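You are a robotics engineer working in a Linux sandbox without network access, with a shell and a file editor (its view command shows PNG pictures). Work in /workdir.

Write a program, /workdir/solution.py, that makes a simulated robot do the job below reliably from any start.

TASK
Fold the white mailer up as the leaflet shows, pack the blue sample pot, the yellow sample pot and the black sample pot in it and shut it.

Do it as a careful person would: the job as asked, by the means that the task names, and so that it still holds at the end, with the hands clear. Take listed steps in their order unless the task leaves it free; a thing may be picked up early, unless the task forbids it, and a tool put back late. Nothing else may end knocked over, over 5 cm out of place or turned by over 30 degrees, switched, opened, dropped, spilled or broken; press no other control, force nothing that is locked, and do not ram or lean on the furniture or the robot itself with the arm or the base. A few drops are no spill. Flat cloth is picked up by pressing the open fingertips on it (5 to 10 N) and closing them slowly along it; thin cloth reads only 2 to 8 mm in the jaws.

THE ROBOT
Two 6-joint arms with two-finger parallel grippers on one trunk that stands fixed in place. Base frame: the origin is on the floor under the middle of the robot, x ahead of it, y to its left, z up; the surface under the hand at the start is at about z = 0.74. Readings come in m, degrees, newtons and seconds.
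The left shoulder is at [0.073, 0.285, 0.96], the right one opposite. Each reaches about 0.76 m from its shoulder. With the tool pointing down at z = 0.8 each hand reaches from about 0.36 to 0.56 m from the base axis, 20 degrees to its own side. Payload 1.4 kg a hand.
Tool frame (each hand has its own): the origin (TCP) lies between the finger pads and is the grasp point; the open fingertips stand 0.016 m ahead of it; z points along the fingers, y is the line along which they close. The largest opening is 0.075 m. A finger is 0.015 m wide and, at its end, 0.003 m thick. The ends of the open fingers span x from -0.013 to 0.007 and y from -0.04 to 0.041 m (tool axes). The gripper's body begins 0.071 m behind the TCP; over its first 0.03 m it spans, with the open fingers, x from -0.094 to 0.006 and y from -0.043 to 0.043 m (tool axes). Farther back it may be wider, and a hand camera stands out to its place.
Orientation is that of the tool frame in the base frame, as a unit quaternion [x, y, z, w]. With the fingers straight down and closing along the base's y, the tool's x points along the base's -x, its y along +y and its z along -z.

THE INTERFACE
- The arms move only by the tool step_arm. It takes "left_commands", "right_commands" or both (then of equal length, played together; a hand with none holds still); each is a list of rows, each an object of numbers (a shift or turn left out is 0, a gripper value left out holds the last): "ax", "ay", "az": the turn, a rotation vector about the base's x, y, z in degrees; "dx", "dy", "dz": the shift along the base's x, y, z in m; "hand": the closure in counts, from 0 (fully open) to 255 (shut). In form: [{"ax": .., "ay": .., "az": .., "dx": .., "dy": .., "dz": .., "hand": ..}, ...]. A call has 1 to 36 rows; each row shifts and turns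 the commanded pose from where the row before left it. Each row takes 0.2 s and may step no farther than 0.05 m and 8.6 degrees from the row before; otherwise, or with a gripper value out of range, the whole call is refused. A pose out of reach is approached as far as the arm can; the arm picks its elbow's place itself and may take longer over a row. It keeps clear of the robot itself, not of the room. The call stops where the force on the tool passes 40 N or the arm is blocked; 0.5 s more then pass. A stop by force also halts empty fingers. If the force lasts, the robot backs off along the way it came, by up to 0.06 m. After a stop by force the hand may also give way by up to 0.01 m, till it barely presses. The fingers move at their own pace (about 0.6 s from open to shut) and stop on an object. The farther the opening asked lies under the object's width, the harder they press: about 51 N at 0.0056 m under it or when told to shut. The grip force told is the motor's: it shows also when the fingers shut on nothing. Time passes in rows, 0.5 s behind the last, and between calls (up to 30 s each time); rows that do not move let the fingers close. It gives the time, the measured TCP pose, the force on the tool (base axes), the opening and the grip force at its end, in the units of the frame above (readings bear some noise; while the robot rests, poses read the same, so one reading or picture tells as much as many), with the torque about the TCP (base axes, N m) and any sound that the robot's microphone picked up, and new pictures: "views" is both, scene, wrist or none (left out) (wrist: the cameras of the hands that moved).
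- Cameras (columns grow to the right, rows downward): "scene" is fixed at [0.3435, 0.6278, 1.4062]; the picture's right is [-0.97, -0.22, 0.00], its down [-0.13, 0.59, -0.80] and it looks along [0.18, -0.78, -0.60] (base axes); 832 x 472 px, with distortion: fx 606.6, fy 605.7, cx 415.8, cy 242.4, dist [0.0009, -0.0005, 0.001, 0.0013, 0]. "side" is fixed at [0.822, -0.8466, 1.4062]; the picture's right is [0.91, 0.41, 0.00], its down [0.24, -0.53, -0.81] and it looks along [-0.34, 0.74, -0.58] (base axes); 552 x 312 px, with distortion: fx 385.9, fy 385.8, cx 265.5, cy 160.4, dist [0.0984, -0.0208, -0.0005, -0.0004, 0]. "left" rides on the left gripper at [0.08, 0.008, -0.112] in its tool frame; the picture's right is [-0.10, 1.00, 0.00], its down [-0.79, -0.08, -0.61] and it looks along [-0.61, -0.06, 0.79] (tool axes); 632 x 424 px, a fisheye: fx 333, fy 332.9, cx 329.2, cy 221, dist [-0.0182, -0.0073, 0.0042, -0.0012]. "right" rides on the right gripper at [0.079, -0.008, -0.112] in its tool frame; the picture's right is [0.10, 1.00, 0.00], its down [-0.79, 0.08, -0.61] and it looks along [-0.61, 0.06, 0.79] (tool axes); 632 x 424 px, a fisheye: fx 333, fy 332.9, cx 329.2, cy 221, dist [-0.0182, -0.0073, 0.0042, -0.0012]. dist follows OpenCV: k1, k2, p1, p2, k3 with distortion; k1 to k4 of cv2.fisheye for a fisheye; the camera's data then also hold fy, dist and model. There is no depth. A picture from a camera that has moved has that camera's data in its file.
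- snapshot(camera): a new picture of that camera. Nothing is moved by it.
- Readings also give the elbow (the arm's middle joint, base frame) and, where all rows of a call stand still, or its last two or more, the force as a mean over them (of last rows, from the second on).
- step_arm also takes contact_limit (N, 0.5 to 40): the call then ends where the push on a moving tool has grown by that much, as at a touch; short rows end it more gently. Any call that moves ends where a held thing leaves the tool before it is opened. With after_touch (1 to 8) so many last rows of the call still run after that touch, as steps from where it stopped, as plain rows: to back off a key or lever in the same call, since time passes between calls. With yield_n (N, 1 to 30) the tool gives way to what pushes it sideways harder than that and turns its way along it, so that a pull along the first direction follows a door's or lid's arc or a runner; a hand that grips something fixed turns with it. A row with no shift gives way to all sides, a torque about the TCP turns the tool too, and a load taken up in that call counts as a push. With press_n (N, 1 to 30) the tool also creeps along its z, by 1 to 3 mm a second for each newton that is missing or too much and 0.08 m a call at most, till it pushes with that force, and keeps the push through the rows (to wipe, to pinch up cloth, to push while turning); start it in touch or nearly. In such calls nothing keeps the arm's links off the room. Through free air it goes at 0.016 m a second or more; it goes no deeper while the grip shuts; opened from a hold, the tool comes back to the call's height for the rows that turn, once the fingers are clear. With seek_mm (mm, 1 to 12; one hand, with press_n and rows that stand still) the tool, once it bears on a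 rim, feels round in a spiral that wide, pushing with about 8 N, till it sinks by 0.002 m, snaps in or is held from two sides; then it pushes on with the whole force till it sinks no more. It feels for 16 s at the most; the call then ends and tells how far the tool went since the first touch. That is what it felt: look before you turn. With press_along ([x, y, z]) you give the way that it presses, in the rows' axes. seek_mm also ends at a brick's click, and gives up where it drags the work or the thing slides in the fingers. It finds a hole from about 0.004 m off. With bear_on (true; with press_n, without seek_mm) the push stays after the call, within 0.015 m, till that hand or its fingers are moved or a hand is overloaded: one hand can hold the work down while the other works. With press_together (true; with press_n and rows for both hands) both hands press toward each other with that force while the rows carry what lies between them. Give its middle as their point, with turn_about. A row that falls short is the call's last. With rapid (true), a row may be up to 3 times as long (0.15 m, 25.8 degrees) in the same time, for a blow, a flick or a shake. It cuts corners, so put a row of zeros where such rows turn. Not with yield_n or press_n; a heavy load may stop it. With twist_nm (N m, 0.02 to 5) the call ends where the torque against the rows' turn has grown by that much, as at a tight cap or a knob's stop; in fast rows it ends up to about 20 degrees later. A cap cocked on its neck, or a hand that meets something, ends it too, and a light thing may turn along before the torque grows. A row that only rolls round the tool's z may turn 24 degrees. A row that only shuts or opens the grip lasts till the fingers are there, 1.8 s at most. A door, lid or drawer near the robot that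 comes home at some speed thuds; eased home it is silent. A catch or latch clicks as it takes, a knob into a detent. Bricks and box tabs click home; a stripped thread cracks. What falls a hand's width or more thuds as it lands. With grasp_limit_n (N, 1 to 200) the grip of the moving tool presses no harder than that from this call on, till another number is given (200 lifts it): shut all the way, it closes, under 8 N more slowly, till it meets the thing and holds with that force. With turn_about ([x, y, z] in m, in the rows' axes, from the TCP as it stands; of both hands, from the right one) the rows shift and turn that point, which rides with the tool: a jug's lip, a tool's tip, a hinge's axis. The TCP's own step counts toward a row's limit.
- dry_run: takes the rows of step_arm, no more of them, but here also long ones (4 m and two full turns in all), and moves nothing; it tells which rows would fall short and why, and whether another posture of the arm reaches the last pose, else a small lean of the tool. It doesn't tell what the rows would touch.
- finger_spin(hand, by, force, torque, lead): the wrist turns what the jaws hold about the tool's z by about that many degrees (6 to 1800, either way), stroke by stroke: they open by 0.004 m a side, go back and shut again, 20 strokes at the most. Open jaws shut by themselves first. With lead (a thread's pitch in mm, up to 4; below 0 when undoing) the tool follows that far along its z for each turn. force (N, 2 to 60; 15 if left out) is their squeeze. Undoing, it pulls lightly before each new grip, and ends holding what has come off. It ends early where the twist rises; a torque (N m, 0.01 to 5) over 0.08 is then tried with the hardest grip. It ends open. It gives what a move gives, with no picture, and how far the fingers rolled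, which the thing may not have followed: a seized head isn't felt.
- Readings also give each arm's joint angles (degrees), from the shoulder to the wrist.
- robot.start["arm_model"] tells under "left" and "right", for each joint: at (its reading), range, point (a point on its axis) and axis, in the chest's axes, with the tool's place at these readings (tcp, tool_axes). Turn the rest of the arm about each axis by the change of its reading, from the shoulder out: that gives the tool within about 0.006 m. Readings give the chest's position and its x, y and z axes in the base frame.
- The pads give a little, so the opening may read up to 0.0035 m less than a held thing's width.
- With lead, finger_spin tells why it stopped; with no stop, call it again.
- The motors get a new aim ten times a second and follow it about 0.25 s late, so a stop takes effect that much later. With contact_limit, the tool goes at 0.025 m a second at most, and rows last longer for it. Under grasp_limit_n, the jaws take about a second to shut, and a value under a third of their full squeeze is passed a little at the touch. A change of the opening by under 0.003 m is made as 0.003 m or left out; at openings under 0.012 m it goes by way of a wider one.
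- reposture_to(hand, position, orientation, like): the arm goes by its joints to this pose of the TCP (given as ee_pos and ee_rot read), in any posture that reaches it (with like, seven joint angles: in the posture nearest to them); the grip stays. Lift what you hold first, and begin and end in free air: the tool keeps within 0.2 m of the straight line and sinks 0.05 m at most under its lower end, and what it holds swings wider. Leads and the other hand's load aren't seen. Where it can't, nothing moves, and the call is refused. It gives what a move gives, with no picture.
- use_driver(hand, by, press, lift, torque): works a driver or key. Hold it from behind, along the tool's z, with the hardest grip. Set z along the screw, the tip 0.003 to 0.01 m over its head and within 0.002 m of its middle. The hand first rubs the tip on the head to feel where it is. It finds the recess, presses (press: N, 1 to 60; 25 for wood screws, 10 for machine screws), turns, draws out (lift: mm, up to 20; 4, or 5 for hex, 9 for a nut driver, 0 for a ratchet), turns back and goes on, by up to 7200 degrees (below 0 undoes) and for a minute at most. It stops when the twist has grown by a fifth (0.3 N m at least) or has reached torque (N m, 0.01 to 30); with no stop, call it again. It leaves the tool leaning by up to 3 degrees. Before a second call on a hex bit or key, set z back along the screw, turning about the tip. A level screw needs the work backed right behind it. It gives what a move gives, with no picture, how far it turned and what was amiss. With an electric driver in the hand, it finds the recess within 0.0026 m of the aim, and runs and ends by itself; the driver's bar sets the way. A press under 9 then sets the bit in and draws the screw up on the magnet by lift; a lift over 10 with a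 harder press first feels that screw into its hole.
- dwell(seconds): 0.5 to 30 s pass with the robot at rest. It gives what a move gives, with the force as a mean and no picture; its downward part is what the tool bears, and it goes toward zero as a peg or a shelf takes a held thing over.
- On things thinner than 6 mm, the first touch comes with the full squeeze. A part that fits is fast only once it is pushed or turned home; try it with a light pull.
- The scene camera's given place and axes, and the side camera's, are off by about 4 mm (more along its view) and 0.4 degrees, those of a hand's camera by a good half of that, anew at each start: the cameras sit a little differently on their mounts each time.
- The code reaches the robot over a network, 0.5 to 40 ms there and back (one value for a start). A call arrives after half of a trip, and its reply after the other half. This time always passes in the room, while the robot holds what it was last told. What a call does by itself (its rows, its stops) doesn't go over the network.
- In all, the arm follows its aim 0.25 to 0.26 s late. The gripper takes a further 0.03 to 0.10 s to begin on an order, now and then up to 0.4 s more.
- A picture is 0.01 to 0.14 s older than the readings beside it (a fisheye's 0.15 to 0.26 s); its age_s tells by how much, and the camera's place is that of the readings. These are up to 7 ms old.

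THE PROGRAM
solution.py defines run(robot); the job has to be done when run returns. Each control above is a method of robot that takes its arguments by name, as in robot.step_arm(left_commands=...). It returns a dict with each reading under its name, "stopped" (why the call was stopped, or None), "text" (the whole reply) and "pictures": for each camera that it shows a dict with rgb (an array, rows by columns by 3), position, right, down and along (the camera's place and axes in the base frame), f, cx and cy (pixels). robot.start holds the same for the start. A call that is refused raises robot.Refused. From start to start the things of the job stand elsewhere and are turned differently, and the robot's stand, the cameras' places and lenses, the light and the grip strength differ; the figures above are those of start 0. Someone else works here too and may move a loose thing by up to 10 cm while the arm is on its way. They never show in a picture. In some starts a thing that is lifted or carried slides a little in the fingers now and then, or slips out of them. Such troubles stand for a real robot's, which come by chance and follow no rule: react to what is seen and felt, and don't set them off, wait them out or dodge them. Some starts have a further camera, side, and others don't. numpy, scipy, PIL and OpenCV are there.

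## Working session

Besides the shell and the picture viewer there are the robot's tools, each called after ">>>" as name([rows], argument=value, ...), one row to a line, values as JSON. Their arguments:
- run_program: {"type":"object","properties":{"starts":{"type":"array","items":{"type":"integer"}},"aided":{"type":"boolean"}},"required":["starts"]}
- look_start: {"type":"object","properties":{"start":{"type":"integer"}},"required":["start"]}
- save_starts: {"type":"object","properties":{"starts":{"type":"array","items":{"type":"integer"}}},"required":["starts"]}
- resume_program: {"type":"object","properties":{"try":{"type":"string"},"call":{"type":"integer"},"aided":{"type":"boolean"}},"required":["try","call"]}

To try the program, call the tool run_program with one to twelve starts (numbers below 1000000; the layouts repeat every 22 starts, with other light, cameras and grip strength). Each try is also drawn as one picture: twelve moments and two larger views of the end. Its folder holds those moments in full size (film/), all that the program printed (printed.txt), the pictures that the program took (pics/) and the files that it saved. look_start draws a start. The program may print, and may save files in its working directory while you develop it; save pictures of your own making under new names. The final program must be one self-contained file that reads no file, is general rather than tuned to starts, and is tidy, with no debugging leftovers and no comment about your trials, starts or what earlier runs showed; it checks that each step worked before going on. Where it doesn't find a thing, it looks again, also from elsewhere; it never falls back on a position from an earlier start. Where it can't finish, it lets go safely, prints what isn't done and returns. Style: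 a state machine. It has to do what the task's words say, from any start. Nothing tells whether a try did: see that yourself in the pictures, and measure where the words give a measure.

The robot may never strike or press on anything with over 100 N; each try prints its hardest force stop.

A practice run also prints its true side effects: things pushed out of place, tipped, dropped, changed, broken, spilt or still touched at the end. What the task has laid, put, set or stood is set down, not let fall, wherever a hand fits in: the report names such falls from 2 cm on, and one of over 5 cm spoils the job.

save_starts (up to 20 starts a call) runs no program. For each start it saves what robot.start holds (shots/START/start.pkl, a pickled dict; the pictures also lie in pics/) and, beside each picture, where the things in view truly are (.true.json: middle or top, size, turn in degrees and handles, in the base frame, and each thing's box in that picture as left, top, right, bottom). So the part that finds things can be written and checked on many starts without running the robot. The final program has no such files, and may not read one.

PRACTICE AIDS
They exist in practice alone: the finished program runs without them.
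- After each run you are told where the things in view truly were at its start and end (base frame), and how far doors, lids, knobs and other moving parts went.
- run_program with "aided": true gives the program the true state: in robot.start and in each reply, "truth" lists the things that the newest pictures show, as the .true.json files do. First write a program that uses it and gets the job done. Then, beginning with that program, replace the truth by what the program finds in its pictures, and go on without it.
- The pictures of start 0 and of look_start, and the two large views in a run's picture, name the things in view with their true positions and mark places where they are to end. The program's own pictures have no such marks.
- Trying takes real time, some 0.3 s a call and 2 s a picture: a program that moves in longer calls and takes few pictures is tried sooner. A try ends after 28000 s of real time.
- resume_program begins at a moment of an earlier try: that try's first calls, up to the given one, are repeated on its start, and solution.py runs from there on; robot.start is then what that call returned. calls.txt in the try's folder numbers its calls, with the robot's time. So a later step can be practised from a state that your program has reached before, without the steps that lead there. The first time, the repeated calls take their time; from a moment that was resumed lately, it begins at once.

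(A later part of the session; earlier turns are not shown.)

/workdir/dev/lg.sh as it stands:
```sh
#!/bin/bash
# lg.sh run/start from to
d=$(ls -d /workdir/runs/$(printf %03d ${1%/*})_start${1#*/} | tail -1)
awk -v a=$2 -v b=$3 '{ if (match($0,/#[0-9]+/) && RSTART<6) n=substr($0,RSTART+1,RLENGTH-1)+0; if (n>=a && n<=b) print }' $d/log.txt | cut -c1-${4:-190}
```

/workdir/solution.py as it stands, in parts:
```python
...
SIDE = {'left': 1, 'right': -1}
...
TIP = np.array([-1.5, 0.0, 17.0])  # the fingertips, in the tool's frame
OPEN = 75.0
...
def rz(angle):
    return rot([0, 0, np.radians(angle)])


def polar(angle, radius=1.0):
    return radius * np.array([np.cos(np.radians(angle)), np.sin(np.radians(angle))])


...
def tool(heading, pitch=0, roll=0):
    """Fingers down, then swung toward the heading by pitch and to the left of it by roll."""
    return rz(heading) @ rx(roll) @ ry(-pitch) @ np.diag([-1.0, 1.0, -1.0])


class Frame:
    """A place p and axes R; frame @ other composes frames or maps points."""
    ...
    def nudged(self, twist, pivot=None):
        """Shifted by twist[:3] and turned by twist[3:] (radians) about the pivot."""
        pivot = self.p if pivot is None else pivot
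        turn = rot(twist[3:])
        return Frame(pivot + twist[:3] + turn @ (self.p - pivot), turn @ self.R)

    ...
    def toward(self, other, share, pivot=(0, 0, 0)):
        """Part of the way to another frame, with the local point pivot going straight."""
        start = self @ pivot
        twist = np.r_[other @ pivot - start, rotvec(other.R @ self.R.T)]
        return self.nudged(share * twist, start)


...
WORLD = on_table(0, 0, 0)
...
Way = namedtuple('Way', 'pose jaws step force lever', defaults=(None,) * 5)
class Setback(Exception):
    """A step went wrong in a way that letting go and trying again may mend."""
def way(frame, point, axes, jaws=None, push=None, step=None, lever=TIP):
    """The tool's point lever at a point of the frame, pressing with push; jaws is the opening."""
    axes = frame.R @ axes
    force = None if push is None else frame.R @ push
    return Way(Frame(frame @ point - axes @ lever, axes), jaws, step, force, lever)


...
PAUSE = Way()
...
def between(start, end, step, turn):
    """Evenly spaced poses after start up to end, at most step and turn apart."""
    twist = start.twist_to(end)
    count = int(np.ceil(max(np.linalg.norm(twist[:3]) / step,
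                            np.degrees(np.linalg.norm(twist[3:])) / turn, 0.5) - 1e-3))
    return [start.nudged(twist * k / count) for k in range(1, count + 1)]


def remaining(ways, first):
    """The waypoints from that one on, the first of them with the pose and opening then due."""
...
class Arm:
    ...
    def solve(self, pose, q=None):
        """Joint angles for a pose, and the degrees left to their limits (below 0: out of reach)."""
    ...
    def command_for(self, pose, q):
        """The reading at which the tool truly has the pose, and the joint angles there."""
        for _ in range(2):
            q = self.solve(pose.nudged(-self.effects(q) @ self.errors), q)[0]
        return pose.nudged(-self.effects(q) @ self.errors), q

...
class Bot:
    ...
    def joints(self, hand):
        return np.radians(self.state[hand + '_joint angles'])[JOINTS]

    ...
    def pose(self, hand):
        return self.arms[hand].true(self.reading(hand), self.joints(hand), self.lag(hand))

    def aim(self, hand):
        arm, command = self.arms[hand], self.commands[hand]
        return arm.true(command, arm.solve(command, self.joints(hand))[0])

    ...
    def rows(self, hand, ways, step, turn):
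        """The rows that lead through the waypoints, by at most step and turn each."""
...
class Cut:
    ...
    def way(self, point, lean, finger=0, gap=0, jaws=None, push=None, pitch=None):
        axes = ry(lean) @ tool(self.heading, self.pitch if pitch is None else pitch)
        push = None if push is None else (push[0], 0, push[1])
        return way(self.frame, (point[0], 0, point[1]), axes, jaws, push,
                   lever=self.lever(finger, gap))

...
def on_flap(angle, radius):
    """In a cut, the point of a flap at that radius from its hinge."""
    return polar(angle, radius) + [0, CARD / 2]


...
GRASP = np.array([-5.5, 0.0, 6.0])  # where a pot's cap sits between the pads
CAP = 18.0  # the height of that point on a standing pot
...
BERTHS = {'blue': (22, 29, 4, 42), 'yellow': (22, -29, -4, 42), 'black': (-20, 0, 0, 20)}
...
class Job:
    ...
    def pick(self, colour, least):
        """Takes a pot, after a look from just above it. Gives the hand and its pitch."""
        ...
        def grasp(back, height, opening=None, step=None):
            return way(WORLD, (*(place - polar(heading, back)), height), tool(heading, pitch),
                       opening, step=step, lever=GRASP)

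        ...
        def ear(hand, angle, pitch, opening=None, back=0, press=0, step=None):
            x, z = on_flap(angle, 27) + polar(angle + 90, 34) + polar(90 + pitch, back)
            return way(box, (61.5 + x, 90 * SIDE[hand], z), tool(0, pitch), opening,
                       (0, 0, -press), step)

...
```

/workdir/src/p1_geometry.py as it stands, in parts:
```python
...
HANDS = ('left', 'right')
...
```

```bash
cd /workdir; cat > /tmp/e.py <<'E'
import sys; sys.path.insert(0,'dev'); from ed import Ed
with Ed('p3_robot') as e:
    e.d('reaches','''
    def elbow(self, hand, target):
        """The elbow's bend at a pose; 0 out of reach, or with the camera too near the chest."""
        arm = self.arms[hand]
        command, q = arm.command_for(target.pose, self.joints(hand))
        q, slack = arm.solve(command, q)
        return np.degrees(q[2]) if slack > 6 and (command @ (89, 0, -121))[0] > 180 else 0
''')
    e.r('''class Arm:
''','''def leaning_out(target, hand):
    """The waypoint with the wrist a little farther from the other arm."""
    twist = np.array([0, 0, 0, -0.1 * SIDE[hand], 0, 0])
    return target._replace(pose=target.pose and target.pose.nudged(twist, target.pose @ TIP))


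class Arm:
''')
    e.between('''            ways = {hand: remaining(ways[hand], path[row].way + (hand in self.adrift))''','''            ways = {hand: rest for''','''            crowded = self.adrift & rows.keys() if 'other arm' in self.state['text'] else set()
            ways = {hand: remaining(ways[hand], path[row].way + (hand in self.adrift - crowded))
                    for hand, path in rows.items()} | (resting if stopped else {})
            for hand in crowded:
                ways[hand] = [leaning_out(part, hand) for part in (Way(self.aim(hand)), *ways[hand])]
''')
with Ed('p4_job') as e:
    e.d('bearing','''
    def bearing(self, hand, place, least):
        """A heading, and the lowest pitch from least on, at which a hand takes a pot with ease."""
        best, most = None, 20
        for pitch in range(least, 52, 3):
            for heading in azimuth(hand, place) + np.array([0, 30, -30, 60, -60]):
                target = way(WORLD, (*place, 50), tool(heading, pitch), lever=GRASP)
                bend = self.bot.elbow(hand, target)
                if bend > EASY_ELBOW:
                    return heading, pitch
                if bend > most:
                    best, most = (heading, pitch), bend
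        if best is None:
            raise Setback('a pot is out of reach')
        return best
''')
    e.r('''    def pick(self, colour, least):
        """Takes a pot, after a look from just above it. Gives the hand and its pitch."""
        place = self.pots.pop(colour)
        hand = 'left' if place[1] > 0 else 'right'
''','''    def pick(self, hand, colour, least):
        """Takes a pot, after a look from just above it. Gives the hand's pitch."""
        place = self.pots.pop(colour)
''')
    e.r("grasp(20, 85, OPEN), PAUSE, squeeze=FULL)","grasp(20, 85, OPEN), *[PAUSE] * 5, squeeze=FULL)")
    e.r('''        self.carrying = hand
        return hand, pitch
''','''        self.carrying = hand
        return pitch
''')
    e.r('''            hand, pitch = self.pick(colour, 15)

            def over(height, step=None):
                return way(WORLD, (*goal, CAP + height), tool(azimuth(hand, goal), pitch),
                           step=step, lever=GRASP)
''','''            hand = nearer_hand(place)
            heading, pitch = self.bearing(hand, goal, 15)
            axes = tool(heading, max(pitch, self.pick(hand, colour, max(pitch - TILT, 15))))

            def over(height, step=None):
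                return way(WORLD, (*goal, CAP + height), axes, step=step, lever=GRASP)
''')
    e.r('''        x, y, heading, pitch = BERTHS[colour]
        hand, pitch = self.pick(colour, pitch)
''','''        hand, (x, y, heading, pitch) = nearer_hand(self.pots[colour]), BERTHS[colour]
        pitch = max(pitch, self.pick(hand, colour, pitch) - TILT)
''')
    e.r('''def azimuth(hand, point):''','''def nearer_hand(point):
    return 'left' if point[1] > 0 else 'right'


def azimuth(hand, point):''')
    e.r('''FULL = 200 ''','''TILT = 9  # at which a pot may be set down
EASY_ELBOW = 62  # a straighter arm is unsteady
FULL = 200 ''')
    e.r("120 + higher, 30 + 2 * higher, 10)","120 + 2 * higher, 30 + 2 * higher, 10)")
    e.r('''        def ear(hand, angle, pitch, opening=None, back=0, press=0, step=None):
            x, z = on_flap(angle, 27) + polar(angle + 90, 34) + polar(90 + pitch, back)
            return way(box, (61.5 + x, 90 * SIDE[hand], z), tool(0, pitch), opening,
                       (0, 0, -press), step)
''','''        def ear(hand, angle, pitch, opening=None, back=0, press=0, splay=0, step=None):
            x, z = on_flap(angle, 27) + polar(angle + 90, 34) + polar(90 + pitch, back)
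            corner = box @ Frame((61.5, 90 * SIDE[hand], 0), rz(-splay * SIDE[hand]))
            return way(corner, (x, 0, z), tool(0, pitch), opening, (0, 0, -press), step)
''')
    e.r('''        for share, press in ((0.25, 3), (0.5, 4), (0.75, 6), (1, 10)):
            angle, box = start + (92 - start) * share, self.box.toward(goal, share)
            path.append(ear(holder, angle, min(angle - 47, 42), press=press))
''','''        # The ear ends splayed, which leaves room for the other wrist.
        for share, press, splay in ((0.25, 3, 0), (0.5, 4, 2), (0.75, 6, 6), (1, 10, 10)):
            angle, box = start + (92 - start) * share, self.box.toward(goal, share)
            path.append(ear(holder, angle, min(angle - 47, 42), press=press, splay=splay))
''')
E
python3 /tmp/e.py; awk 'length>100{print FILENAME": "FNR}' src/*.py; cat dev/mk.py; python3 dev/mk.py -r 92/61:376 92/53:86 -s turn_blank,pack_pots; head -5 solution.py
```

```text
src/p3_robot.py: 278
#!/usr/bin/env python3
"mk.py [-r run:call] [-s stop,states] [-w watch,states] [-c cams] [-k keys] [-p patch.py] | final"
import argparse,glob
a=argparse.ArgumentParser(); a.add_argument('final',nargs='?')
for k in 'rswckp': a.add_argument('-'+k,default='')
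a.add_argument('-o',action='store_true'); a=a.parse_args(); s=''.join(open(f).read() for f in sorted(glob.glob('/workdir/src/p*.py')))
if not a.final:
    L=lambda x:[v for v in x.split(',') if v]; r=None
    if a.r: r=[(sorted(glob.glob(f'/workdir/runs/{int(n.split("/")[0]):03d}_start{(n+"/*").split("/")[1]}'))[-1].split('/')[-1],int(c)) for n,c in (x.split(':') for x in L(a.r))]; print(r)
    s+=f'\nRESUME={r}; ORACLE={a.o}; STOP={L(a.s)}; WATCH={L(a.w)}; WATCHCAM={L(a.c or "side")}; KEYS={L(a.k)}\n'+(open(a.p).read() if a.p else '')+open('/workdir/dev/hooks.py').read()
open('/workdir/solution.py','w').write(s)
"""Folds a flat mailer, packs three sample pots in it and shuts it.

Lengths are in mm, angles in degrees and forces in N. The mailer's frame lies in the middle of
its base, with x toward the lid, y to the left and z up from the table.
"""
```

```bash
cd /workdir; python3 - <<'E'
import sys; sys.path.insert(0,'dev'); from ed import Ed
with Ed('p3_robot') as e:
    e.r('''                ways[hand] = [leaning_out(part, hand) for part in (Way(self.aim(hand)), *ways[hand])]
''','''                rest = Way(self.aim(hand)), *ways[hand]
                ways[hand] = [leaning_out(target, hand) for target in rest]
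''')
E
python3 dev/mk.py -r 92/61:376,92/53:86 -s turn_blank,pack_pots; ls runs | tail -2
```

```text
[('092_start61', 376), ('092_start53', 86)]
096_start53
097_start61
```

>>> resume_program(try="092_start53", call=86, aided=true)

```text
start 53: the program ran to its end; ended at 151 s after 23 calls; force stops 0; side effects: none; picture: runs/098_start53/film.png
truly, at the start (base frame, m): white mailer middle [0.367, -0.077, 0.741], turned -57.0 degrees; blue sample pot middle [0.37, 0.309, 0.752], turned -81.0 degrees; white mailer inside top [0.37, -0.074, 0.743], turned -57.0 degrees; yellow sample pot middle [0.583, -0.261, 0.752], turned -25.0 degrees; black sample pot middle [0.548, -0.378, 0.752], turned 2.0 degrees; white mailer left wall top middle [0.279, 0.057, 0.741], turned to 0.0 degrees (shut 90.0, open 0.0); white mailer left outer wall middle [0.298, 0.028, 0.741], turned to 0.0 degrees (shut 90.0, open 0.0); white mailer left inner wall middle [0.26, 0.086, 0.741], turned to 0.0 degrees (shut 90.0, open 0.0); white mailer left front ear middle [0.226, -0.029, 0.741], turned to -0.0 degrees (shut 90.0, open 0.0); white mailer left back ear middle [0.379, 0.072, 0.741], turned to 0.0 degrees (shut 90.0, open 0.0); white mailer front wall middle [0.29, -0.128, 0.741], turned to 0.0 degrees (shut 90.0, open 0.0); white mailer right front ear middle [0.355, -0.225, 0.741], turned to -0.0 degrees (shut 90.0, open 0.0); white mailer back wall middle [0.445, -0.025, 0.741], turned to -0.0 degrees (shut 90.0, open 0.0); white mailer left lid wing middle [0.464, 0.113, 0.741], turned to 0.0 degrees (shut 90.0, open 0.0); white mailer right outer wall middle [0.436, -0.181, 0.741], turned to 0.0 degrees (shut 90.0, open 0.0); white mailer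 right wall top middle [0.455, -0.21, 0.741], turned to 0.0 degrees (shut 90.0, open 0.0)
truly, at the end (base frame, m): white mailer middle [0.367, -0.077, 0.741], turned -57.0 degrees; blue sample pot middle [0.589, 0.397, 0.752], turned -74.0 degrees; white mailer inside top [0.37, -0.074, 0.743], turned -57.0 degrees; yellow sample pot middle [0.578, -0.451, 0.752], turned -45.0 degrees; black sample pot middle [0.548, -0.378, 0.752], turned 2.0 degrees; white mailer right inner wall middle [0.474, -0.239, 0.741], turned to 0.0 degrees (shut 90.0, open 0.0); white mailer right front ear middle [0.355, -0.225, 0.741], turned to -0.0 degrees (shut 90.0, open 0.0); white mailer right wall top middle [0.455, -0.21, 0.741], turned to 0.0 degrees (shut 90.0, open 0.0); white mailer right outer wall middle [0.436, -0.181, 0.741], turned to 0.0 degrees (shut 90.0, open 0.0); white mailer left lid wing middle [0.464, 0.113, 0.741], turned to 0.0 degrees (shut 90.0, open 0.0); white mailer right back ear middle [0.508, -0.124, 0.741], turned to 0.0 degrees (shut 90.0, open 0.0); white mailer front wall middle [0.29, -0.128, 0.741], turned to 0.0 degrees (shut 90.0, open 0.0); white mailer left back ear middle [0.379, 0.072, 0.741], turned to 0.0 degrees (shut 90.0, open 0.0); white mailer left inner wall middle [0.26, 0.086, 0.741], turned to 0.0 degrees (shut 90.0, open 0.0); white mailer left wall top middle [0.279, 0.057, 0.741], turned to 0.0 degrees (shut 90.0, open 0.0); white mailer back wall middle [0.445, -0.025, 0.741], turned to -0.0 degrees (shut 90.0, open 0.0)
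truly, parts that move: white mailer left wall top turns from 90 (shut) to 0 (open) degrees: 0 at the start, 0 to 0 on the way, 0 at the end; white mailer left outer wall turns from 90 (shut) to 0 (open) degrees: 0 at the start, 0 to 0 on the way, 0 at the end; white mailer left inner wall turns from 90 (shut) to 0 (open) degrees: 0 at the start, 0 to 0 on the way, 0 at the end; white mailer left front ear turns from 90 (shut) to 0 (open) degrees: -0 at the start, -0 to -0 on the way, -0 at the end; white mailer left back ear turns from 90 (shut) to 0 (open) degrees: 0 at the start, 0 to 0 on the way, 0 at the end; white mailer front wall turns from 90 (shut) to 0 (open) degrees: 0 at the start, 0 to 0 on the way, 0 at the end; white mailer right front ear turns from 90 (shut) to 0 (open) degrees: -0 at the start, -0 to -0 on the way, -0 at the end; white mailer back wall turns from 90 (shut) to 0 (open) degrees: -0 at the start, -0 to -0 on the way, -0 at the end
#109 t=150 real=41 == turn_blank right #109 t=150 real=41 end
```

>>> resume_program(try="092_start61", call=376, aided=true)

```text
start 61: the program ran to its end; ended at 1037 s after 153 calls; force stops 0; side effects: none; picture: runs/099_start61/film.png
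truly, at the start (base frame, m): white mailer middle [0.447, 0.221, 0.741], turned 85.0 degrees; blue sample pot middle [0.26, 0.443, 0.752], turned 153.0 degrees; white mailer inside top [0.443, 0.222, 0.743], turned 85.0 degrees; yellow sample pot middle [0.435, -0.225, 0.752], turned -123.0 degrees; black sample pot middle [0.592, -0.187, 0.752], turned 147.0 degrees; white mailer lid middle [0.263, 0.236, 0.741], turned to -0.0 degrees (shut 90.0, open 0.0); white mailer back wall middle [0.354, 0.229, 0.741], turned to -0.0 degrees (shut 90.0, open 0.0); white mailer right lid wing middle [0.27, 0.341, 0.741], turned to 0.0 degrees (shut 90.0, open 0.0); white mailer right back ear middle [0.365, 0.346, 0.741], turned to 0.0 degrees (shut 90.0, open 0.0); white mailer tuck flap middle [0.176, 0.243, 0.741], turned to -0.0 degrees (shut 90.0, open 0.0); white mailer left inner wall middle [0.431, 0.028, 0.741], turned to 0.0 degrees (shut 90.0, open 0.0); white mailer left lid wing middle [0.253, 0.131, 0.741], turned to 0.0 degrees (shut 90.0, open 0.0); white mailer left back ear middle [0.346, 0.112, 0.741], turned to 0.0 degrees (shut 90.0, open 0.0); white mailer left wall top middle [0.434, 0.062, 0.741], turned to 0.0 degrees (shut 90.0, open 0.0); white mailer right outer wall middle [0.457, 0.346, 0.741], turned to 0.0 degrees (shut 90.0, open 0.0); white mailer left outer wall middle [0.437, 0.097, 0.741], turned to 0.0 degrees (shut 90.0, open 0.0)
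truly, at the end (base frame, m): white mailer middle [0.313, -0.058, 0.784], turned -79.0 degrees; blue sample pot middle [0.551, 0.496, 0.752], turned 106.0 degrees; white mailer inside top [0.317, -0.057, 0.782], turned -79.0 degrees; yellow sample pot middle [0.57, -0.402, 0.752], turned -144.0 degrees; black sample pot middle [0.499, -0.394, 0.752], turned 128.0 degrees; white mailer right wall top middle [0.372, -0.185, 0.82], turned to 45.2 degrees (shut 90.0, open 0.0); white mailer right front ear middle [0.325, -0.152, 0.836], turned to 81.5 degrees (shut 90.0, open 0.0); white mailer right outer wall middle [0.35, -0.168, 0.801], turned to 48.1 degrees (shut 90.0, open 0.0); white mailer right inner wall middle [0.381, -0.156, 0.835], turned to 53.8 degrees (shut 90.0, open 0.0); white mailer left inner wall middle [0.336, 0.106, 0.84], turned to 1.2 degrees (shut 90.0, open 0.0); white mailer right back ear middle [0.404, -0.135, 0.769], turned to 85.6 degrees (shut 90.0, open 0.0); white mailer left wall top middle [0.319, 0.085, 0.818], turned to 15.1 degrees (shut 90.0, open 0.0); white mailer front wall middle [0.286, -0.063, 0.852], turned to 80.0 degrees (shut 90.0, open 0.0); white mailer left outer wall middle [0.306, 0.059, 0.8], turned to 44.4 degrees (shut 90.0, open 0.0); white mailer left front ear middle [0.291, 0.03, 0.836], turned to 88.1 degrees (shut 90.0, open 0.0); white mailer right lid wing middle [0.498, -0.13, 0.742], turned to 1.2 degrees (shut 90.0, open 0.0)
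truly, parts that move: white mailer lid turns from 90 (shut) to 0 (open) degrees: -0 at the start, -0.5 to -0 on the way, -0.5 at the end; white mailer back wall turns from 90 (shut) to 0 (open) degrees: -0 at the start, -0 to 89.5 on the way, 43.4 at the end; white mailer right lid wing turns from 90 (shut) to 0 (open) degrees: 0 at the start, 0 to 1.4 on the way, 1.2 at the end; white mailer right back ear turns from 90 (shut) to 0 (open) degrees: 0 at the start, 0 to 89.9 on the way, 85.6 at the end; white mailer tuck flap turns from 90 (shut) to 0 (open) degrees: -0 at the start, -0 to -0 on the way, -0 at the end; white mailer left inner wall turns from 90 (shut) to 0 (open) degrees: 0 at the start, 0 to 1.2 on the way, 1.2 at the end; white mailer left lid wing turns from 90 (shut) to 0 (open) degrees: 0 at the start, 0 to 1.3 on the way, 1.2 at the end; white mailer left back ear turns from 90 (shut) to 0 (open) degrees: 0 at the start, 0 to 103 on the way, 90.1 at the end
   #528 r(-3 -380 164) o(8 16 -0.2) e(-1 -2 4) F(1 -1 1) w75.0 #528 t=1037 real=671 end
```

```bash
cd /workdir; dev/lg.sh 98/53 86 112 150 | grep -v true; dev/lg.sh 99/61 376 425 220 | grep -v true
```

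```text
#86 t=0 real=0 == clear_pots right
   #87 l(161 295 191) o(27 12 -0.1) e(2 -3 1) F(2 -0 -0) w74.6 r(-125 -140 189) o(-93 12 0.1) e(0 -2 -1) F(-2 0 -1) w74.6
   #91 l(264 312 191) o(-28 28 0.1) e(1 -1 1) F(0 -1 0) w74.6 r(-95 -241 190) o(-38 28 -0.5) e(0 -0 0) F(-2 2 -2) w74.6
  #94 pots far 690.0 blue(589 390)err(7 -8) yellow(573 -259)err(-2 1) black(537 -375)err(-3 2)
   #95 r(60 -260 73) o(-30 26 0.2) e(-3 1 0) F(-3 -0 1) w74.6
   #97 r(84 -273 10) o(-30 27 0.2) e(0 -1 4) F(1 -1 -0) w74.6
   #98 r(84 -272 8) o(-30 27 -0.2) e(0 -1 1) F(2 -1 1) w41.3
   #99 r(-26 -428 45) o(-51 30 0.2) e(-1 2 -1) F(-5 8 -0) w41.3
   #100 r(-25 -430 9) o(-51 30 0.1) e(1 -0 4) F(3 -4 0) w41.3
   #101 r(-23 -430 81) o(-51 30 -0.0) e(3 -0 -5) F(6 -6 -0) w74.9
#101 t=146 real=27 == clear_pots right
   #102 l(161 299 189) o(27 12 0.1) e(1 1 -1) F(1 -0 0) w74.6 r(-124 -143 189) o(-93 12 0.0) e(1 -4 -1) F(1 -1 0) w74.9
   #106 l(263 311 191) o(-28 28 0.2) e(-1 -1 1) F(-1 0 2) w74.6 r(-96 -240 191) o(-38 28 -0.1) e(-0 0 1) F(-2 4 -2) w74.9
  #109 pots far 690.0 blue(589 390)err(7 -8) yellow(568 -448)err(-1 2) black(537 -376)err(-2 1)
#109 t=150 real=41 == turn_blank right
#109 t=150 real=41 end
#376 t=0 real=0 == roll_side right
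   #377 r(-87 -149 189) o(60 28 0.4) e(-2 -2 -1) F(-1 0 -1) w75.0
  #379 look (388 13 -8) moved(-4 13 -8) sup 0.74 err[1.1 2.4 0.1] rfe 86/0 rbe 92/0 row 42/0 rwt 21/0
   #380 r(-24 -179 66) o(0 20 40.5) e(-0 -1 3) F(-0 -0 2) w0.0
   #381 r(-26 -74 97) o(0 20 29.9) e(-1 -5 -2) F(-1 -3 -0) w0.0
   #382 r(-28 -83 51) o(0 19 1.2) e(4 18 14) F(-1 1 5) w60.3
   #383 r(-25 -81 41) o(0 20 1.0) e(4 15 9) F(3 3 2) w44.4
   #384 r(-25 -75 24) o(0 20 2.0) e(4 10 24) F(0 -0 2) w37.5 ! right hand SHORT: row 5 (row 5: the arm would meet the other arm; short by 0.004 m and 0.0 degrees)
  #385 anchor right 
   #386 r(-25 -76 10) o(0 19 7.2) e(5 11 11) F(-3 -2 5) w37.5
   #387 r(-24 -82 12) o(-1 19 1.8) e(0 6 -5) F(0 -1 -0) w15.9 ! stopped in row 7 (right hand): the held thing left the tool; the comma
   #388 r(-24 -82 12) o(-1 19 1.8) e(1 6 -5) F(-0 -0 0) w15.9 l(35 87 37) o(11 45 -0.1) e(55 -13 52) F(1 1 1) w2.1 ! left hand SHORT: row 1 (row 1: the arm would meet the other arm; short by 0.005 m and 1.0 degrees) stop
roll_side: stopped in row 1 (left hand): the arm was blocked (arm near the other arm); the commanded pose is now the measured one
   #389 l(34 85 37) o(10 45 -0.2) e(41 6 -43) F(1 0 -0) w28.2 ! left hand SHORT: row 3 (row 3: the arm would meet the other arm; short by 0.028 m and 0.0 degrees)
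  #389 anchor left refused
   #390 l(14 81 60) o(10 45 -6.3) e(22 2 -20) F(3 -1 -1) w28.2
  #391 anchor left 
   #392 l(12 80 125) o(10 45 -5.9) e(-2 -0 -4) F(5 -3 -0) w28.2
   #393 l(-107 333 161) o(8 15 0.0) e(1 -1 1) F(1 -1 -2) w75.0
   #394 r(-46 -83 66) o(-1 19 1.3) e(-2 -0 -3) F(-1 -0 -0) w41.4
   #395 r(-48 -84 120) o(-1 19 1.0) e(-2 -1 -4) F(-1 -1 -3) w41.4
   #396 r(-2 -379 159) o(8 15 -0.3) e(0 -1 -1) F(-2 1 -0) w75.0
#396 t=653 real=56 == roll_side right
#396 t=653 real=56 == raise_back_wall right
   #397 l(-105 139 188) o(-51 28 -0.2) e(0 4 -1) F(-1 1 -0) w75.0 r(-62 -160 191) o(68 28 -0.2) e(0 -2 1) F(0 1 0) w75.0
   #401 l(-132 166 228) o(-51 28 -0.5) e(-1 1 -1) F(0 -1 0) w75.0 r(-76 -197 228) o(69 28 0.0) e(1 -2 -2) F(0 0 -2) w75.0
   #405 l(-156 196 269) o(-51 28 -0.1) e(-1 0 -1) F(-0 -1 -0) w75.0 r(-92 -234 267) o(68 28 -0.1) e(1 -1 -3) F(1 1 -1) w75.0
raise_back_wall: the mailer was not found
   #409 l(-174 219 319) o(-50 28 1.0) e(0 1 -2) F(0 -1 -3) w75.0
   #410 l(-173 222 320) o(-50 28 1.4) e(1 2 0) F(0 -0 0) w75.0
   #411 l(-108 335 162) o(8 15 -0.2) e(0 0 2) F(-1 -1 1) w75.0
   #412 r(-101 -261 319) o(68 28 -0.4) e(1 -1 -2) F(-2 1 -4) w75.0
   #413 r(-100 -262 319) o(68 28 -0.7) e(0 -1 0) F(0 -0 -0) w75.0
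   #414 r(-1 -377 163) o(9 15 -0.2) e(1 1 3) F(2 0 1) w75.0
#414 t=708 real=151 == raise_back_wall right
   #415 l(-109 136 188) o(-51 28 -0.2) e(-3 2 -2) F(-0 0 0) w75.0 r(-65 -160 190) o(68 28 -0.1) e(-2 -2 -0) F(-1 -1 -1) w75.0
   #419 l(-131 166 227) o(-51 28 -0.2) e(-1 1 -3) F(-1 -1 -2) w75.0 r(-78 -195 227) o(69 28 -0.1) e(-1 0 -3) F(2 0 -1) w75.0
   #423 l(-157 196 269) o(-52 28 -0.3) e(-1 0 -1) F(-0 -1 -1) w75.0 r(-92 -233 267) o(68 28 -0.1) e(0 -0 -2) F(-0 1 -0) w75.0
raise_back_wall: the mailer was not found
```

```bash
cd /workdir; python3 - <<'E'
import sys; sys.path.insert(0,'dev'); from ed import Ed
with Ed('p4_job') as e:
    e.r('''        """Frees both hands and takes them clear of everything."""
        for hand in HANDS:
''','''        """Frees both hands, one that steadies the mailer last, and takes them clear of it."""
        for hand in sorted(HANDS, key=lambda hand: hand in self.holding):
''')
E
python3 dev/mk.py -w shut_lid -c scene -k l,tf,lW,rW
```

```text
(no output)
```

>>> run_program(starts=[53,61,54,55,56,57,58,59,60,63,64,65], aided=true)

```text
start 53: the program ran to its end; ended at 884 s after 489 calls; force stops 0; side effects: none; picture: runs/100_start53/film.png
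truly, at the start (base frame, m): white mailer middle [0.367, -0.077, 0.741], turned -57.0 degrees; blue sample pot middle [0.37, 0.309, 0.752], turned -81.0 degrees; white mailer inside top [0.37, -0.074, 0.743], turned -57.0 degrees; yellow sample pot middle [0.583, -0.261, 0.752], turned -25.0 degrees; black sample pot middle [0.548, -0.378, 0.752], turned 2.0 degrees; white mailer left wall top middle [0.279, 0.057, 0.741], turned to 0.0 degrees (shut 90.0, open 0.0); white mailer left outer wall middle [0.298, 0.028, 0.741], turned to 0.0 degrees (shut 90.0, open 0.0); white mailer left inner wall middle [0.26, 0.086, 0.741], turned to 0.0 degrees (shut 90.0, open 0.0); white mailer left front ear middle [0.226, -0.029, 0.741], turned to -0.0 degrees (shut 90.0, open 0.0); white mailer left back ear middle [0.379, 0.072, 0.741], turned to 0.0 degrees (shut 90.0, open 0.0); white mailer front wall middle [0.29, -0.128, 0.741], turned to 0.0 degrees (shut 90.0, open 0.0); white mailer right front ear middle [0.355, -0.225, 0.741], turned to -0.0 degrees (shut 90.0, open 0.0); white mailer back wall middle [0.445, -0.025, 0.741], turned to -0.0 degrees (shut 90.0, open 0.0); white mailer left lid wing middle [0.464, 0.113, 0.741], turned to 0.0 degrees (shut 90.0, open 0.0); white mailer right outer wall middle [0.436, -0.181, 0.741], turned to 0.0 degrees (shut 90.0, open 0.0); white mailer right wall top middle [0.455, -0.21, 0.741], turned to 0.0 degrees (shut 90.0, open 0.0)
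truly, at the end (base frame, m): white mailer middle [0.45, 0.048, 0.741], turned -80.0 degrees; blue sample pot middle [0.459, 0.08, 0.755], turned -73.0 degrees; white mailer inside top [0.454, 0.049, 0.743], turned -80.0 degrees; yellow sample pot middle [0.473, 0.021, 0.755], turned -21.0 degrees; black sample pot middle [0.422, 0.038, 0.755], turned 23.0 degrees; white mailer left wall top middle [0.434, 0.137, 0.805], turned to 82.9 degrees (shut 90.0, open 0.0); white mailer left front ear middle [0.4, 0.13, 0.772], turned to 89.5 degrees (shut 90.0, open 0.0); white mailer left outer wall middle [0.434, 0.14, 0.773], turned to 89.6 degrees (shut 90.0, open 0.0); white mailer left inner wall middle [0.435, 0.133, 0.774], turned to 96.4 degrees (shut 90.0, open 0.0); white mailer left lid wing middle [0.437, 0.123, 0.779], turned to 103.2 degrees (shut 90.0, open 0.0); white mailer left back ear middle [0.467, 0.142, 0.771], turned to 89.6 degrees (shut 90.0, open 0.0); white mailer lid middle [0.451, 0.048, 0.802], turned to 91.0 degrees (shut 90.0, open 0.0); white mailer front wall middle [0.389, 0.037, 0.773], turned to 89.2 degrees (shut 90.0, open 0.0); white mailer tuck flap middle [0.392, 0.037, 0.772], turned to 88.6 degrees (shut 90.0, open 0.0); white mailer right front ear middle [0.432, -0.047, 0.772], turned to 89.5 degrees (shut 90.0, open 0.0); white mailer right wall top middle [0.466, -0.041, 0.805], turned to 81.1 degrees (shut 90.0, open 0.0)
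truly, parts that move: white mailer left wall top turns from 90 (shut) to 0 (open) degrees: 0 at the start, 0 to 98 on the way, 82.9 at the end; white mailer left outer wall turns from 90 (shut) to 0 (open) degrees: 0 at the start, 0 to 90.4 on the way, 89.6 at the end; white mailer left inner wall turns from 90 (shut) to 0 (open) degrees: 0 at the start, 0 to 110.6 on the way, 96.4 at the end; white mailer left front ear turns from 90 (shut) to 0 (open) degrees: -0 at the start, -20.5 to 150.8 on the way, 89.5 at the end; white mailer left back ear turns from 90 (shut) to 0 (open) degrees: 0 at the start, 0 to 153.1 on the way, 89.6 at the end; white mailer front wall turns from 90 (shut) to 0 (open) degrees: 0 at the start, 0 to 145.4 on the way, 89.2 at the end; white mailer right front ear turns from 90 (shut) to 0 (open) degrees: -0 at the start, -20.5 to 149.7 on the way, 89.5 at the end; white mailer back wall turns from 90 (shut) to 0 (open) degrees: -0 at the start, -0.3 to 91.2 on the way, 91.2 at the end
DONE #489 t=884 real=1248 end

start 61: the program ran to its end; ended at 936 s after 528 calls; force stops 0; side effects: none; picture: runs/100_start61/film.png
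truly, at the start (base frame, m): white mailer middle [0.447, 0.221, 0.741], turned 85.0 degrees; blue sample pot middle [0.26, 0.443, 0.752], turned 153.0 degrees; white mailer inside top [0.443, 0.222, 0.743], turned 85.0 degrees; yellow sample pot middle [0.435, -0.225, 0.752], turned -123.0 degrees; black sample pot middle [0.592, -0.187, 0.752], turned 147.0 degrees; white mailer lid middle [0.263, 0.236, 0.741], turned to -0.0 degrees (shut 90.0, open 0.0); white mailer back wall middle [0.354, 0.229, 0.741], turned to -0.0 degrees (shut 90.0, open 0.0); white mailer right lid wing middle [0.27, 0.341, 0.741], turned to 0.0 degrees (shut 90.0, open 0.0); white mailer right back ear middle [0.365, 0.346, 0.741], turned to 0.0 degrees (shut 90.0, open 0.0); white mailer tuck flap middle [0.176, 0.243, 0.741], turned to -0.0 degrees (shut 90.0, open 0.0); white mailer left inner wall middle [0.431, 0.028, 0.741], turned to 0.0 degrees (shut 90.0, open 0.0); white mailer left lid wing middle [0.253, 0.131, 0.741], turned to 0.0 degrees (shut 90.0, open 0.0); white mailer left back ear middle [0.346, 0.112, 0.741], turned to 0.0 degrees (shut 90.0, open 0.0); white mailer left wall top middle [0.434, 0.062, 0.741], turned to 0.0 degrees (shut 90.0, open 0.0); white mailer right outer wall middle [0.457, 0.346, 0.741], turned to 0.0 degrees (shut 90.0, open 0.0); white mailer left outer wall middle [0.437, 0.097, 0.741], turned to 0.0 degrees (shut 90.0, open 0.0)
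truly, at the end (base frame, m): white mailer middle [0.445, 0.047, 0.741], turned -81.0 degrees; blue sample pot middle [0.47, 0.077, 0.755], turned 97.0 degrees; yellow sample pot middle [0.459, 0.02, 0.755], turned -126.0 degrees; white mailer left wall top middle [0.43, 0.136, 0.805], turned to 79.9 degrees (shut 90.0, open 0.0); white mailer left front ear middle [0.396, 0.13, 0.772], turned to 89.5 degrees (shut 90.0, open 0.0); white mailer left outer wall middle [0.43, 0.139, 0.773], turned to 89.6 degrees (shut 90.0, open 0.0); white mailer left inner wall middle [0.431, 0.132, 0.775], turned to 99.3 degrees (shut 90.0, open 0.0); white mailer left lid wing middle [0.433, 0.123, 0.779], turned to 103.2 degrees (shut 90.0, open 0.0); white mailer left back ear middle [0.463, 0.141, 0.771], turned to 89.6 degrees (shut 90.0, open 0.0); white mailer lid middle [0.445, 0.047, 0.802], turned to 91.1 degrees (shut 90.0, open 0.0); white mailer front wall middle [0.384, 0.037, 0.773], turned to 89.2 degrees (shut 90.0, open 0.0); white mailer tuck flap middle [0.387, 0.037, 0.772], turned to 88.5 degrees (shut 90.0, open 0.0); white mailer right front ear middle [0.425, -0.048, 0.772], turned to 89.5 degrees (shut 90.0, open 0.0); white mailer right wall top middle [0.459, -0.042, 0.805], turned to 81.1 degrees (shut 90.0, open 0.0); white mailer right outer wall middle [0.46, -0.045, 0.773], turned to 89.6 degrees (shut 90.0, open 0.0); white mailer back wall middle [0.505, 0.057, 0.773], turned to 91.2 degrees (shut 90.0, open 0.0)
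truly, parts that move: white mailer lid turns from 90 (shut) to 0 (open) degrees: -0 at the start, -3.1 to 91.1 on the way, 91.1 at the end; white mailer back wall turns from 90 (shut) to 0 (open) degrees: -0 at the start, -0.5 to 91.2 on the way, 91.2 at the end; white mailer right lid wing turns from 90 (shut) to 0 (open) degrees: 0 at the start, 0 to 172 on the way, 103.3 at the end; white mailer right back ear turns from 90 (shut) to 0 (open) degrees: 0 at the start, 0 to 152.8 on the way, 89.6 at the end; white mailer tuck flap turns from 90 (shut) to 0 (open) degrees: -0 at the start, -0 to 115.2 on the way, 88.5 at the end; white mailer left inner wall turns from 90 (shut) to 0 (open) degrees: 0 at the start, 0 to 110.5 on the way, 99.3 at the end; white mailer left lid wing turns from 90 (shut) to 0 (open) degrees: 0 at the start, 0 to 172 on the way, 103.2 at the end; white mailer left back ear turns from 90 (shut) to 0 (open) degrees: 0 at the start, 0 to 154.2 on the way, 89.6 at the end
DONE #527 t=936 real=1298 end

start 54: the program ran to its end; ended at 910 s after 491 calls; force stops 1, the hardest at 40 N; side effects: none; picture: runs/100_start54/film.png
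truly, at the start (base frame, m): white mailer middle [0.412, -0.077, 0.741], turned -106.0 degrees; blue sample pot middle [0.348, 0.216, 0.752], turned -41.0 degrees; white mailer inside top [0.416, -0.078, 0.743], turned -106.0 degrees; yellow sample pot middle [0.345, -0.417, 0.752], turned -160.0 degrees; black sample pot middle [0.464, -0.329, 0.752], turned -159.0 degrees; white mailer left front ear middle [0.357, 0.062, 0.741], turned to -0.0 degrees (shut 90.0, open 0.0); white mailer front wall middle [0.323, -0.051, 0.741], turned to 0.0 degrees (shut 90.0, open 0.0); white mailer left outer wall middle [0.447, 0.043, 0.741], turned to 0.0 degrees (shut 90.0, open 0.0); white mailer left wall top middle [0.457, 0.077, 0.741], turned to 0.0 degrees (shut 90.0, open 0.0); white mailer right inner wall middle [0.357, -0.263, 0.741], turned to 0.0 degrees (shut 90.0, open 0.0); white mailer right front ear middle [0.291, -0.164, 0.741], turned to -0.0 degrees (shut 90.0, open 0.0); white mailer left inner wall middle [0.466, 0.109, 0.741], turned to 0.0 degrees (shut 90.0, open 0.0); white mailer right wall top middle [0.367, -0.23, 0.741], turned to 0.0 degrees (shut 90.0, open 0.0); white mailer right outer wall middle [0.377, -0.197, 0.741], turned to 0.0 degrees (shut 90.0, open 0.0); white mailer left back ear middle [0.533, 0.01, 0.741], turned to 0.0 degrees (shut 90.0, open 0.0); white mailer right back ear middle [0.467, -0.215, 0.741], turned to 0.0 degrees (shut 90.0, open 0.0)
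truly, at the end (base frame, m): white mailer middle [0.445, 0.045, 0.741], turned -81.0 degrees; blue sample pot middle [0.454, 0.077, 0.755], turned -58.0 degrees; white mailer inside top [0.449, 0.045, 0.743], turned -81.0 degrees; yellow sample pot middle [0.465, 0.02, 0.755], turned -131.0 degrees; black sample pot middle [0.423, 0.04, 0.755], turned -143.0 degrees; white mailer left wall top middle [0.431, 0.134, 0.805], turned to 81.2 degrees (shut 90.0, open 0.0); white mailer left front ear middle [0.397, 0.128, 0.772], turned to 89.5 degrees (shut 90.0, open 0.0); white mailer left outer wall middle [0.43, 0.137, 0.773], turned to 89.6 degrees (shut 90.0, open 0.0); white mailer left inner wall middle [0.432, 0.13, 0.775], turned to 98.1 degrees (shut 90.0, open 0.0); white mailer left lid wing middle [0.433, 0.12, 0.779], turned to 103.2 degrees (shut 90.0, open 0.0); white mailer left back ear middle [0.464, 0.139, 0.771], turned to 89.6 degrees (shut 90.0, open 0.0); white mailer lid middle [0.446, 0.045, 0.802], turned to 91.1 degrees (shut 90.0, open 0.0); white mailer front wall middle [0.384, 0.035, 0.773], turned to 89.2 degrees (shut 90.0, open 0.0); white mailer tuck flap middle [0.387, 0.035, 0.772], turned to 88.5 degrees (shut 90.0, open 0.0); white mailer right front ear middle [0.426, -0.05, 0.772], turned to 89.5 degrees (shut 90.0, open 0.0); white mailer right wall top middle [0.46, -0.044, 0.805], turned to 80.9 degrees (shut 90.0, open 0.0)
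truly, parts that move: white mailer left front ear turns from 90 (shut) to 0 (open) degrees: -0 at the start, -25.7 to 149.8 on the way, 89.5 at the end; white mailer front wall turns from 90 (shut) to 0 (open) degrees: 0 at the start, 0 to 147.2 on the way, 89.2 at the end; white mailer left outer wall turns from 90 (shut) to 0 (open) degrees: 0 at the start, 0 to 90.4 on the way, 89.6 at the end; white mailer left wall top turns from 90 (shut) to 0 (open) degrees: 0 at the start, 0 to 98.1 on the way, 81.2 at the end; white mailer right inner wall turns from 90 (shut) to 0 (open) degrees: 0 at the start, 0 to 108.1 on the way, 98.4 at the end; white mailer right front ear turns from 90 (shut) to 0 (open) degrees: -0 at the start, -25.7 to 149.7 on the way, 89.5 at the end; white mailer left inner wall turns from 90 (shut) to 0 (open) degrees: 0 at the start, 0 to 101.8 on the way, 98.1 at the end; white mailer right wall top turns from 90 (shut) to 0 (open) degrees: 0 at the start, -0.1 to 98.4 on the way, 80.9 at the end
DONE #491 t=910 real=1228 end

start 55: the program ran to its end; ended at 885 s after 483 calls; force stops 0; side effects: none; picture: runs/100_start55/film.png
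truly, at the start (base frame, m): white mailer middle [0.419, -0.021, 0.741], turned 11.0 degrees; blue sample pot middle [0.412, 0.362, 0.752], turned -56.0 degrees; white mailer inside top [0.418, -0.017, 0.743], turned 11.0 degrees; yellow sample pot middle [0.439, -0.28, 0.752], turned 80.0 degrees; black sample pot middle [0.346, -0.315, 0.752], turned -11.0 degrees; white mailer left back ear middle [0.286, 0.046, 0.741], turned to 0.0 degrees (shut 90.0, open 0.0); white mailer left lid wing middle [0.279, 0.14, 0.741], turned to 0.0 degrees (shut 90.0, open 0.0); white mailer left outer wall middle [0.296, -0.045, 0.741], turned to 0.0 degrees (shut 90.0, open 0.0); white mailer left wall top middle [0.262, -0.052, 0.741], turned to 0.0 degrees (shut 90.0, open 0.0); white mailer left inner wall middle [0.229, -0.059, 0.741], turned to 0.0 degrees (shut 90.0, open 0.0); white mailer left front ear middle [0.322, -0.134, 0.741], turned to -0.0 degrees (shut 90.0, open 0.0); white mailer back wall middle [0.401, 0.07, 0.741], turned to -0.0 degrees (shut 90.0, open 0.0); white mailer front wall middle [0.437, -0.112, 0.741], turned to 0.0 degrees (shut 90.0, open 0.0); white mailer lid middle [0.383, 0.16, 0.741], turned to -0.0 degrees (shut 90.0, open 0.0); white mailer tuck flap middle [0.366, 0.246, 0.741], turned to -0.0 degrees (shut 90.0, open 0.0); white mailer right front ear middle [0.552, -0.088, 0.741], turned to -0.0 degrees (shut 90.0, open 0.0)
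truly, at the end (base frame, m): white mailer middle [0.458, 0.034, 0.741], turned -80.0 degrees; blue sample pot middle [0.48, 0.066, 0.755], turned -60.0 degrees; white mailer inside top [0.462, 0.035, 0.743], turned -80.0 degrees; yellow sample pot middle [0.483, 0.007, 0.755], turned 81.0 degrees; black sample pot middle [0.437, 0.031, 0.755], turned 2.0 degrees; white mailer left wall top middle [0.443, 0.123, 0.805], turned to 80.3 degrees (shut 90.0, open 0.0); white mailer left front ear middle [0.409, 0.117, 0.772], turned to 89.5 degrees (shut 90.0, open 0.0); white mailer left outer wall middle [0.442, 0.126, 0.773], turned to 89.6 degrees (shut 90.0, open 0.0); white mailer left inner wall middle [0.443, 0.119, 0.775], turned to 99.0 degrees (shut 90.0, open 0.0); white mailer left lid wing middle [0.445, 0.11, 0.779], turned to 103.2 degrees (shut 90.0, open 0.0); white mailer left back ear middle [0.476, 0.128, 0.771], turned to 89.6 degrees (shut 90.0, open 0.0); white mailer lid middle [0.458, 0.034, 0.802], turned to 91.1 degrees (shut 90.0, open 0.0); white mailer front wall middle [0.397, 0.023, 0.773], turned to 89.2 degrees (shut 90.0, open 0.0); white mailer tuck flap middle [0.4, 0.024, 0.772], turned to 88.5 degrees (shut 90.0, open 0.0); white mailer right front ear middle [0.439, -0.061, 0.772], turned to 89.5 degrees (shut 90.0, open 0.0); white mailer right wall top middle [0.473, -0.055, 0.805], turned to 80.6 degrees (shut 90.0, open 0.0)
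truly, parts that move: white mailer left back ear turns from 90 (shut) to 0 (open) degrees: 0 at the start, 0 to 154.4 on the way, 89.6 at the end; white mailer left lid wing turns from 90 (shut) to 0 (open) degrees: 0 at the start, -0.1 to 172 on the way, 103.2 at the end; white mailer left outer wall turns from 90 (shut) to 0 (open) degrees: 0 at the start, 0 to 90.4 on the way, 89.6 at the end; white mailer left wall top turns from 90 (shut) to 0 (open) degrees: 0 at the start, 0 to 98 on the way, 80.3 at the end; white mailer left inner wall turns from 90 (shut) to 0 (open) degrees: 0 at the start, 0 to 110.9 on the way, 99 at the end; white mailer left front ear turns from 90 (shut) to 0 (open) degrees: -0 at the start, -28.9 to 150.6 on the way, 89.5 at the end; white mailer back wall turns from 90 (shut) to 0 (open) degrees: -0 at the start, -0.2 to 91.2 on the way, 91.2 at the end; white mailer front wall turns from 90 (shut) to 0 (open) degrees: 0 at the start, 0 to 148.7 on the way, 89.2 at the end
DONE #483 t=885 real=1294 end

start 56: the program ran to its end; ended at 383 s after 300 calls; force stops 0; side effects: none; picture: runs/100_start56/film.png
truly, at the start (base frame, m): white mailer middle [0.444, 0.037, 0.741], turned -73.0 degrees; blue sample pot middle [0.575, 0.356, 0.752], turned 16.0 degrees; white mailer inside top [0.447, 0.038, 0.743], turned -73.0 degrees; yellow sample pot middle [0.63, -0.191, 0.752], turned -87.0 degrees; black sample pot middle [0.718, -0.178, 0.752], turned 21.0 degrees; white mailer left front ear middle [0.322, 0.124, 0.741], turned to -0.0 degrees (shut 90.0, open 0.0); white mailer left wall top middle [0.398, 0.191, 0.741], turned to 0.0 degrees (shut 90.0, open 0.0); white mailer left outer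 wall middle [0.408, 0.157, 0.741], turned to 0.0 degrees (shut 90.0, open 0.0); white mailer left inner wall middle [0.388, 0.223, 0.741], turned to 0.0 degrees (shut 90.0, open 0.0); white mailer front wall middle [0.355, 0.011, 0.741], turned to 0.0 degrees (shut 90.0, open 0.0); white mailer left back ear middle [0.498, 0.176, 0.741], turned to 0.0 degrees (shut 90.0, open 0.0); white mailer back wall middle [0.533, 0.064, 0.741], turned to -0.0 degrees (shut 90.0, open 0.0); white mailer right front ear middle [0.389, -0.101, 0.741], turned to -0.0 degrees (shut 90.0, open 0.0); white mailer right outer wall middle [0.479, -0.083, 0.741], turned to 0.0 degrees (shut 90.0, open 0.0); white mailer left lid wing middle [0.591, 0.191, 0.741], turned to 0.0 degrees (shut 90.0, open 0.0); white mailer lid middle [0.62, 0.09, 0.741], turned to -0.0 degrees (shut 90.0, open 0.0)
truly, at the end (base frame, m): white mailer middle [0.444, 0.037, 0.741], turned -73.0 degrees; blue sample pot middle [0.575, 0.356, 0.752], turned 16.0 degrees; white mailer inside top [0.447, 0.038, 0.743], turned -73.0 degrees; yellow sample pot middle [0.595, -0.4, 0.752], turned -109.0 degrees; black sample pot middle [0.718, -0.178, 0.752], turned 21.0 degrees; white mailer left inner wall middle [0.388, 0.223, 0.741], turned to 0.0 degrees (shut 90.0, open 0.0); white mailer left wall top middle [0.398, 0.191, 0.741], turned to 0.0 degrees (shut 90.0, open 0.0); white mailer left outer wall middle [0.408, 0.157, 0.741], turned to 0.0 degrees (shut 90.0, open 0.0); white mailer left front ear middle [0.322, 0.124, 0.741], turned to -0.0 degrees (shut 90.0, open 0.0); white mailer left back ear middle [0.498, 0.176, 0.741], turned to 0.0 degrees (shut 90.0, open 0.0); white mailer right front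 ear middle [0.389, -0.101, 0.741], turned to -0.0 degrees (shut 90.0, open 0.0); white mailer right inner wall middle [0.499, -0.149, 0.741], turned to 0.0 degrees (shut 90.0, open 0.0); white mailer right wall top middle [0.489, -0.116, 0.741], turned to 0.0 degrees (shut 90.0, open 0.0); white mailer left lid wing middle [0.591, 0.191, 0.741], turned to 0.0 degrees (shut 90.0, open 0.0); white mailer right outer wall middle [0.479, -0.083, 0.741], turned to 0.0 degrees (shut 90.0, open 0.0); white mailer front wall middle [0.355, 0.011, 0.741], turned to 0.0 degrees (shut 90.0, open 0.0)
truly, parts that move: white mailer left front ear turns from 90 (shut) to 0 (open) degrees: -0 at the start, -0 to -0 on the way, -0 at the end; white mailer left wall top turns from 90 (shut) to 0 (open) degrees: 0 at the start, 0 to 0 on the way, 0 at the end; white mailer left outer wall turns from 90 (shut) to 0 (open) degrees: 0 at the start, 0 to 0 on the way, 0 at the end; white mailer left inner wall turns from 90 (shut) to 0 (open) degrees: 0 at the start, 0 to 0 on the way, 0 at the end; white mailer front wall turns from 90 (shut) to 0 (open) degrees: 0 at the start, 0 to 0 on the way, 0 at the end; white mailer left back ear turns from 90 (shut) to 0 (open) degrees: 0 at the start, 0 to 0 on the way, 0 at the end; white mailer back wall turns from 90 (shut) to 0 (open) degrees: -0 at the start, -0 to -0 on the way, -0 at the end; white mailer right front ear turns from 90 (shut) to 0 (open) degrees: -0 at the start, -0 to -0 on the way, -0 at the end
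   #300 r(-212 -355 163) o(-16 15 0.6) e(-0 -0 3) F(2 -2 2) w75.0 #300 t=383 real=571 end

start 57: the program ran to its end; ended at 926 s after 502 calls; force stops 2, the hardest at 40 N; side effects: none; picture: runs/100_start57/film.png
truly, at the start (base frame, m): white mailer middle [0.372, -0.089, 0.741], turned -84.0 degrees; blue sample pot middle [0.261, 0.186, 0.752], turned 117.0 degrees; white mailer inside top [0.376, -0.089, 0.743], turned -84.0 degrees; yellow sample pot middle [0.3, -0.402, 0.752], turned 123.0 degrees; black sample pot middle [0.395, -0.406, 0.752], turned 128.0 degrees; white mailer left front ear middle [0.268, 0.018, 0.741], turned to -0.0 degrees (shut 90.0, open 0.0); white mailer front wall middle [0.279, -0.099, 0.741], turned to 0.0 degrees (shut 90.0, open 0.0); white mailer left outer wall middle [0.358, 0.035, 0.741], turned to 0.0 degrees (shut 90.0, open 0.0); white mailer left wall top middle [0.355, 0.07, 0.741], turned to 0.0 degrees (shut 90.0, open 0.0); white mailer left inner wall middle [0.351, 0.104, 0.741], turned to 0.0 degrees (shut 90.0, open 0.0); white mailer left back ear middle [0.45, 0.037, 0.741], turned to 0.0 degrees (shut 90.0, open 0.0); white mailer right front ear middle [0.293, -0.216, 0.741], turned to -0.0 degrees (shut 90.0, open 0.0); white mailer right inner wall middle [0.392, -0.282, 0.741], turned to 0.0 degrees (shut 90.0, open 0.0); white mailer right wall top middle [0.389, -0.248, 0.741], turned to 0.0 degrees (shut 90.0, open 0.0); white mailer back wall middle [0.464, -0.079, 0.741], turned to -0.0 degrees (shut 90.0, open 0.0); white mailer right outer wall middle [0.385, -0.214, 0.741], turned to 0.0 degrees (shut 90.0, open 0.0)
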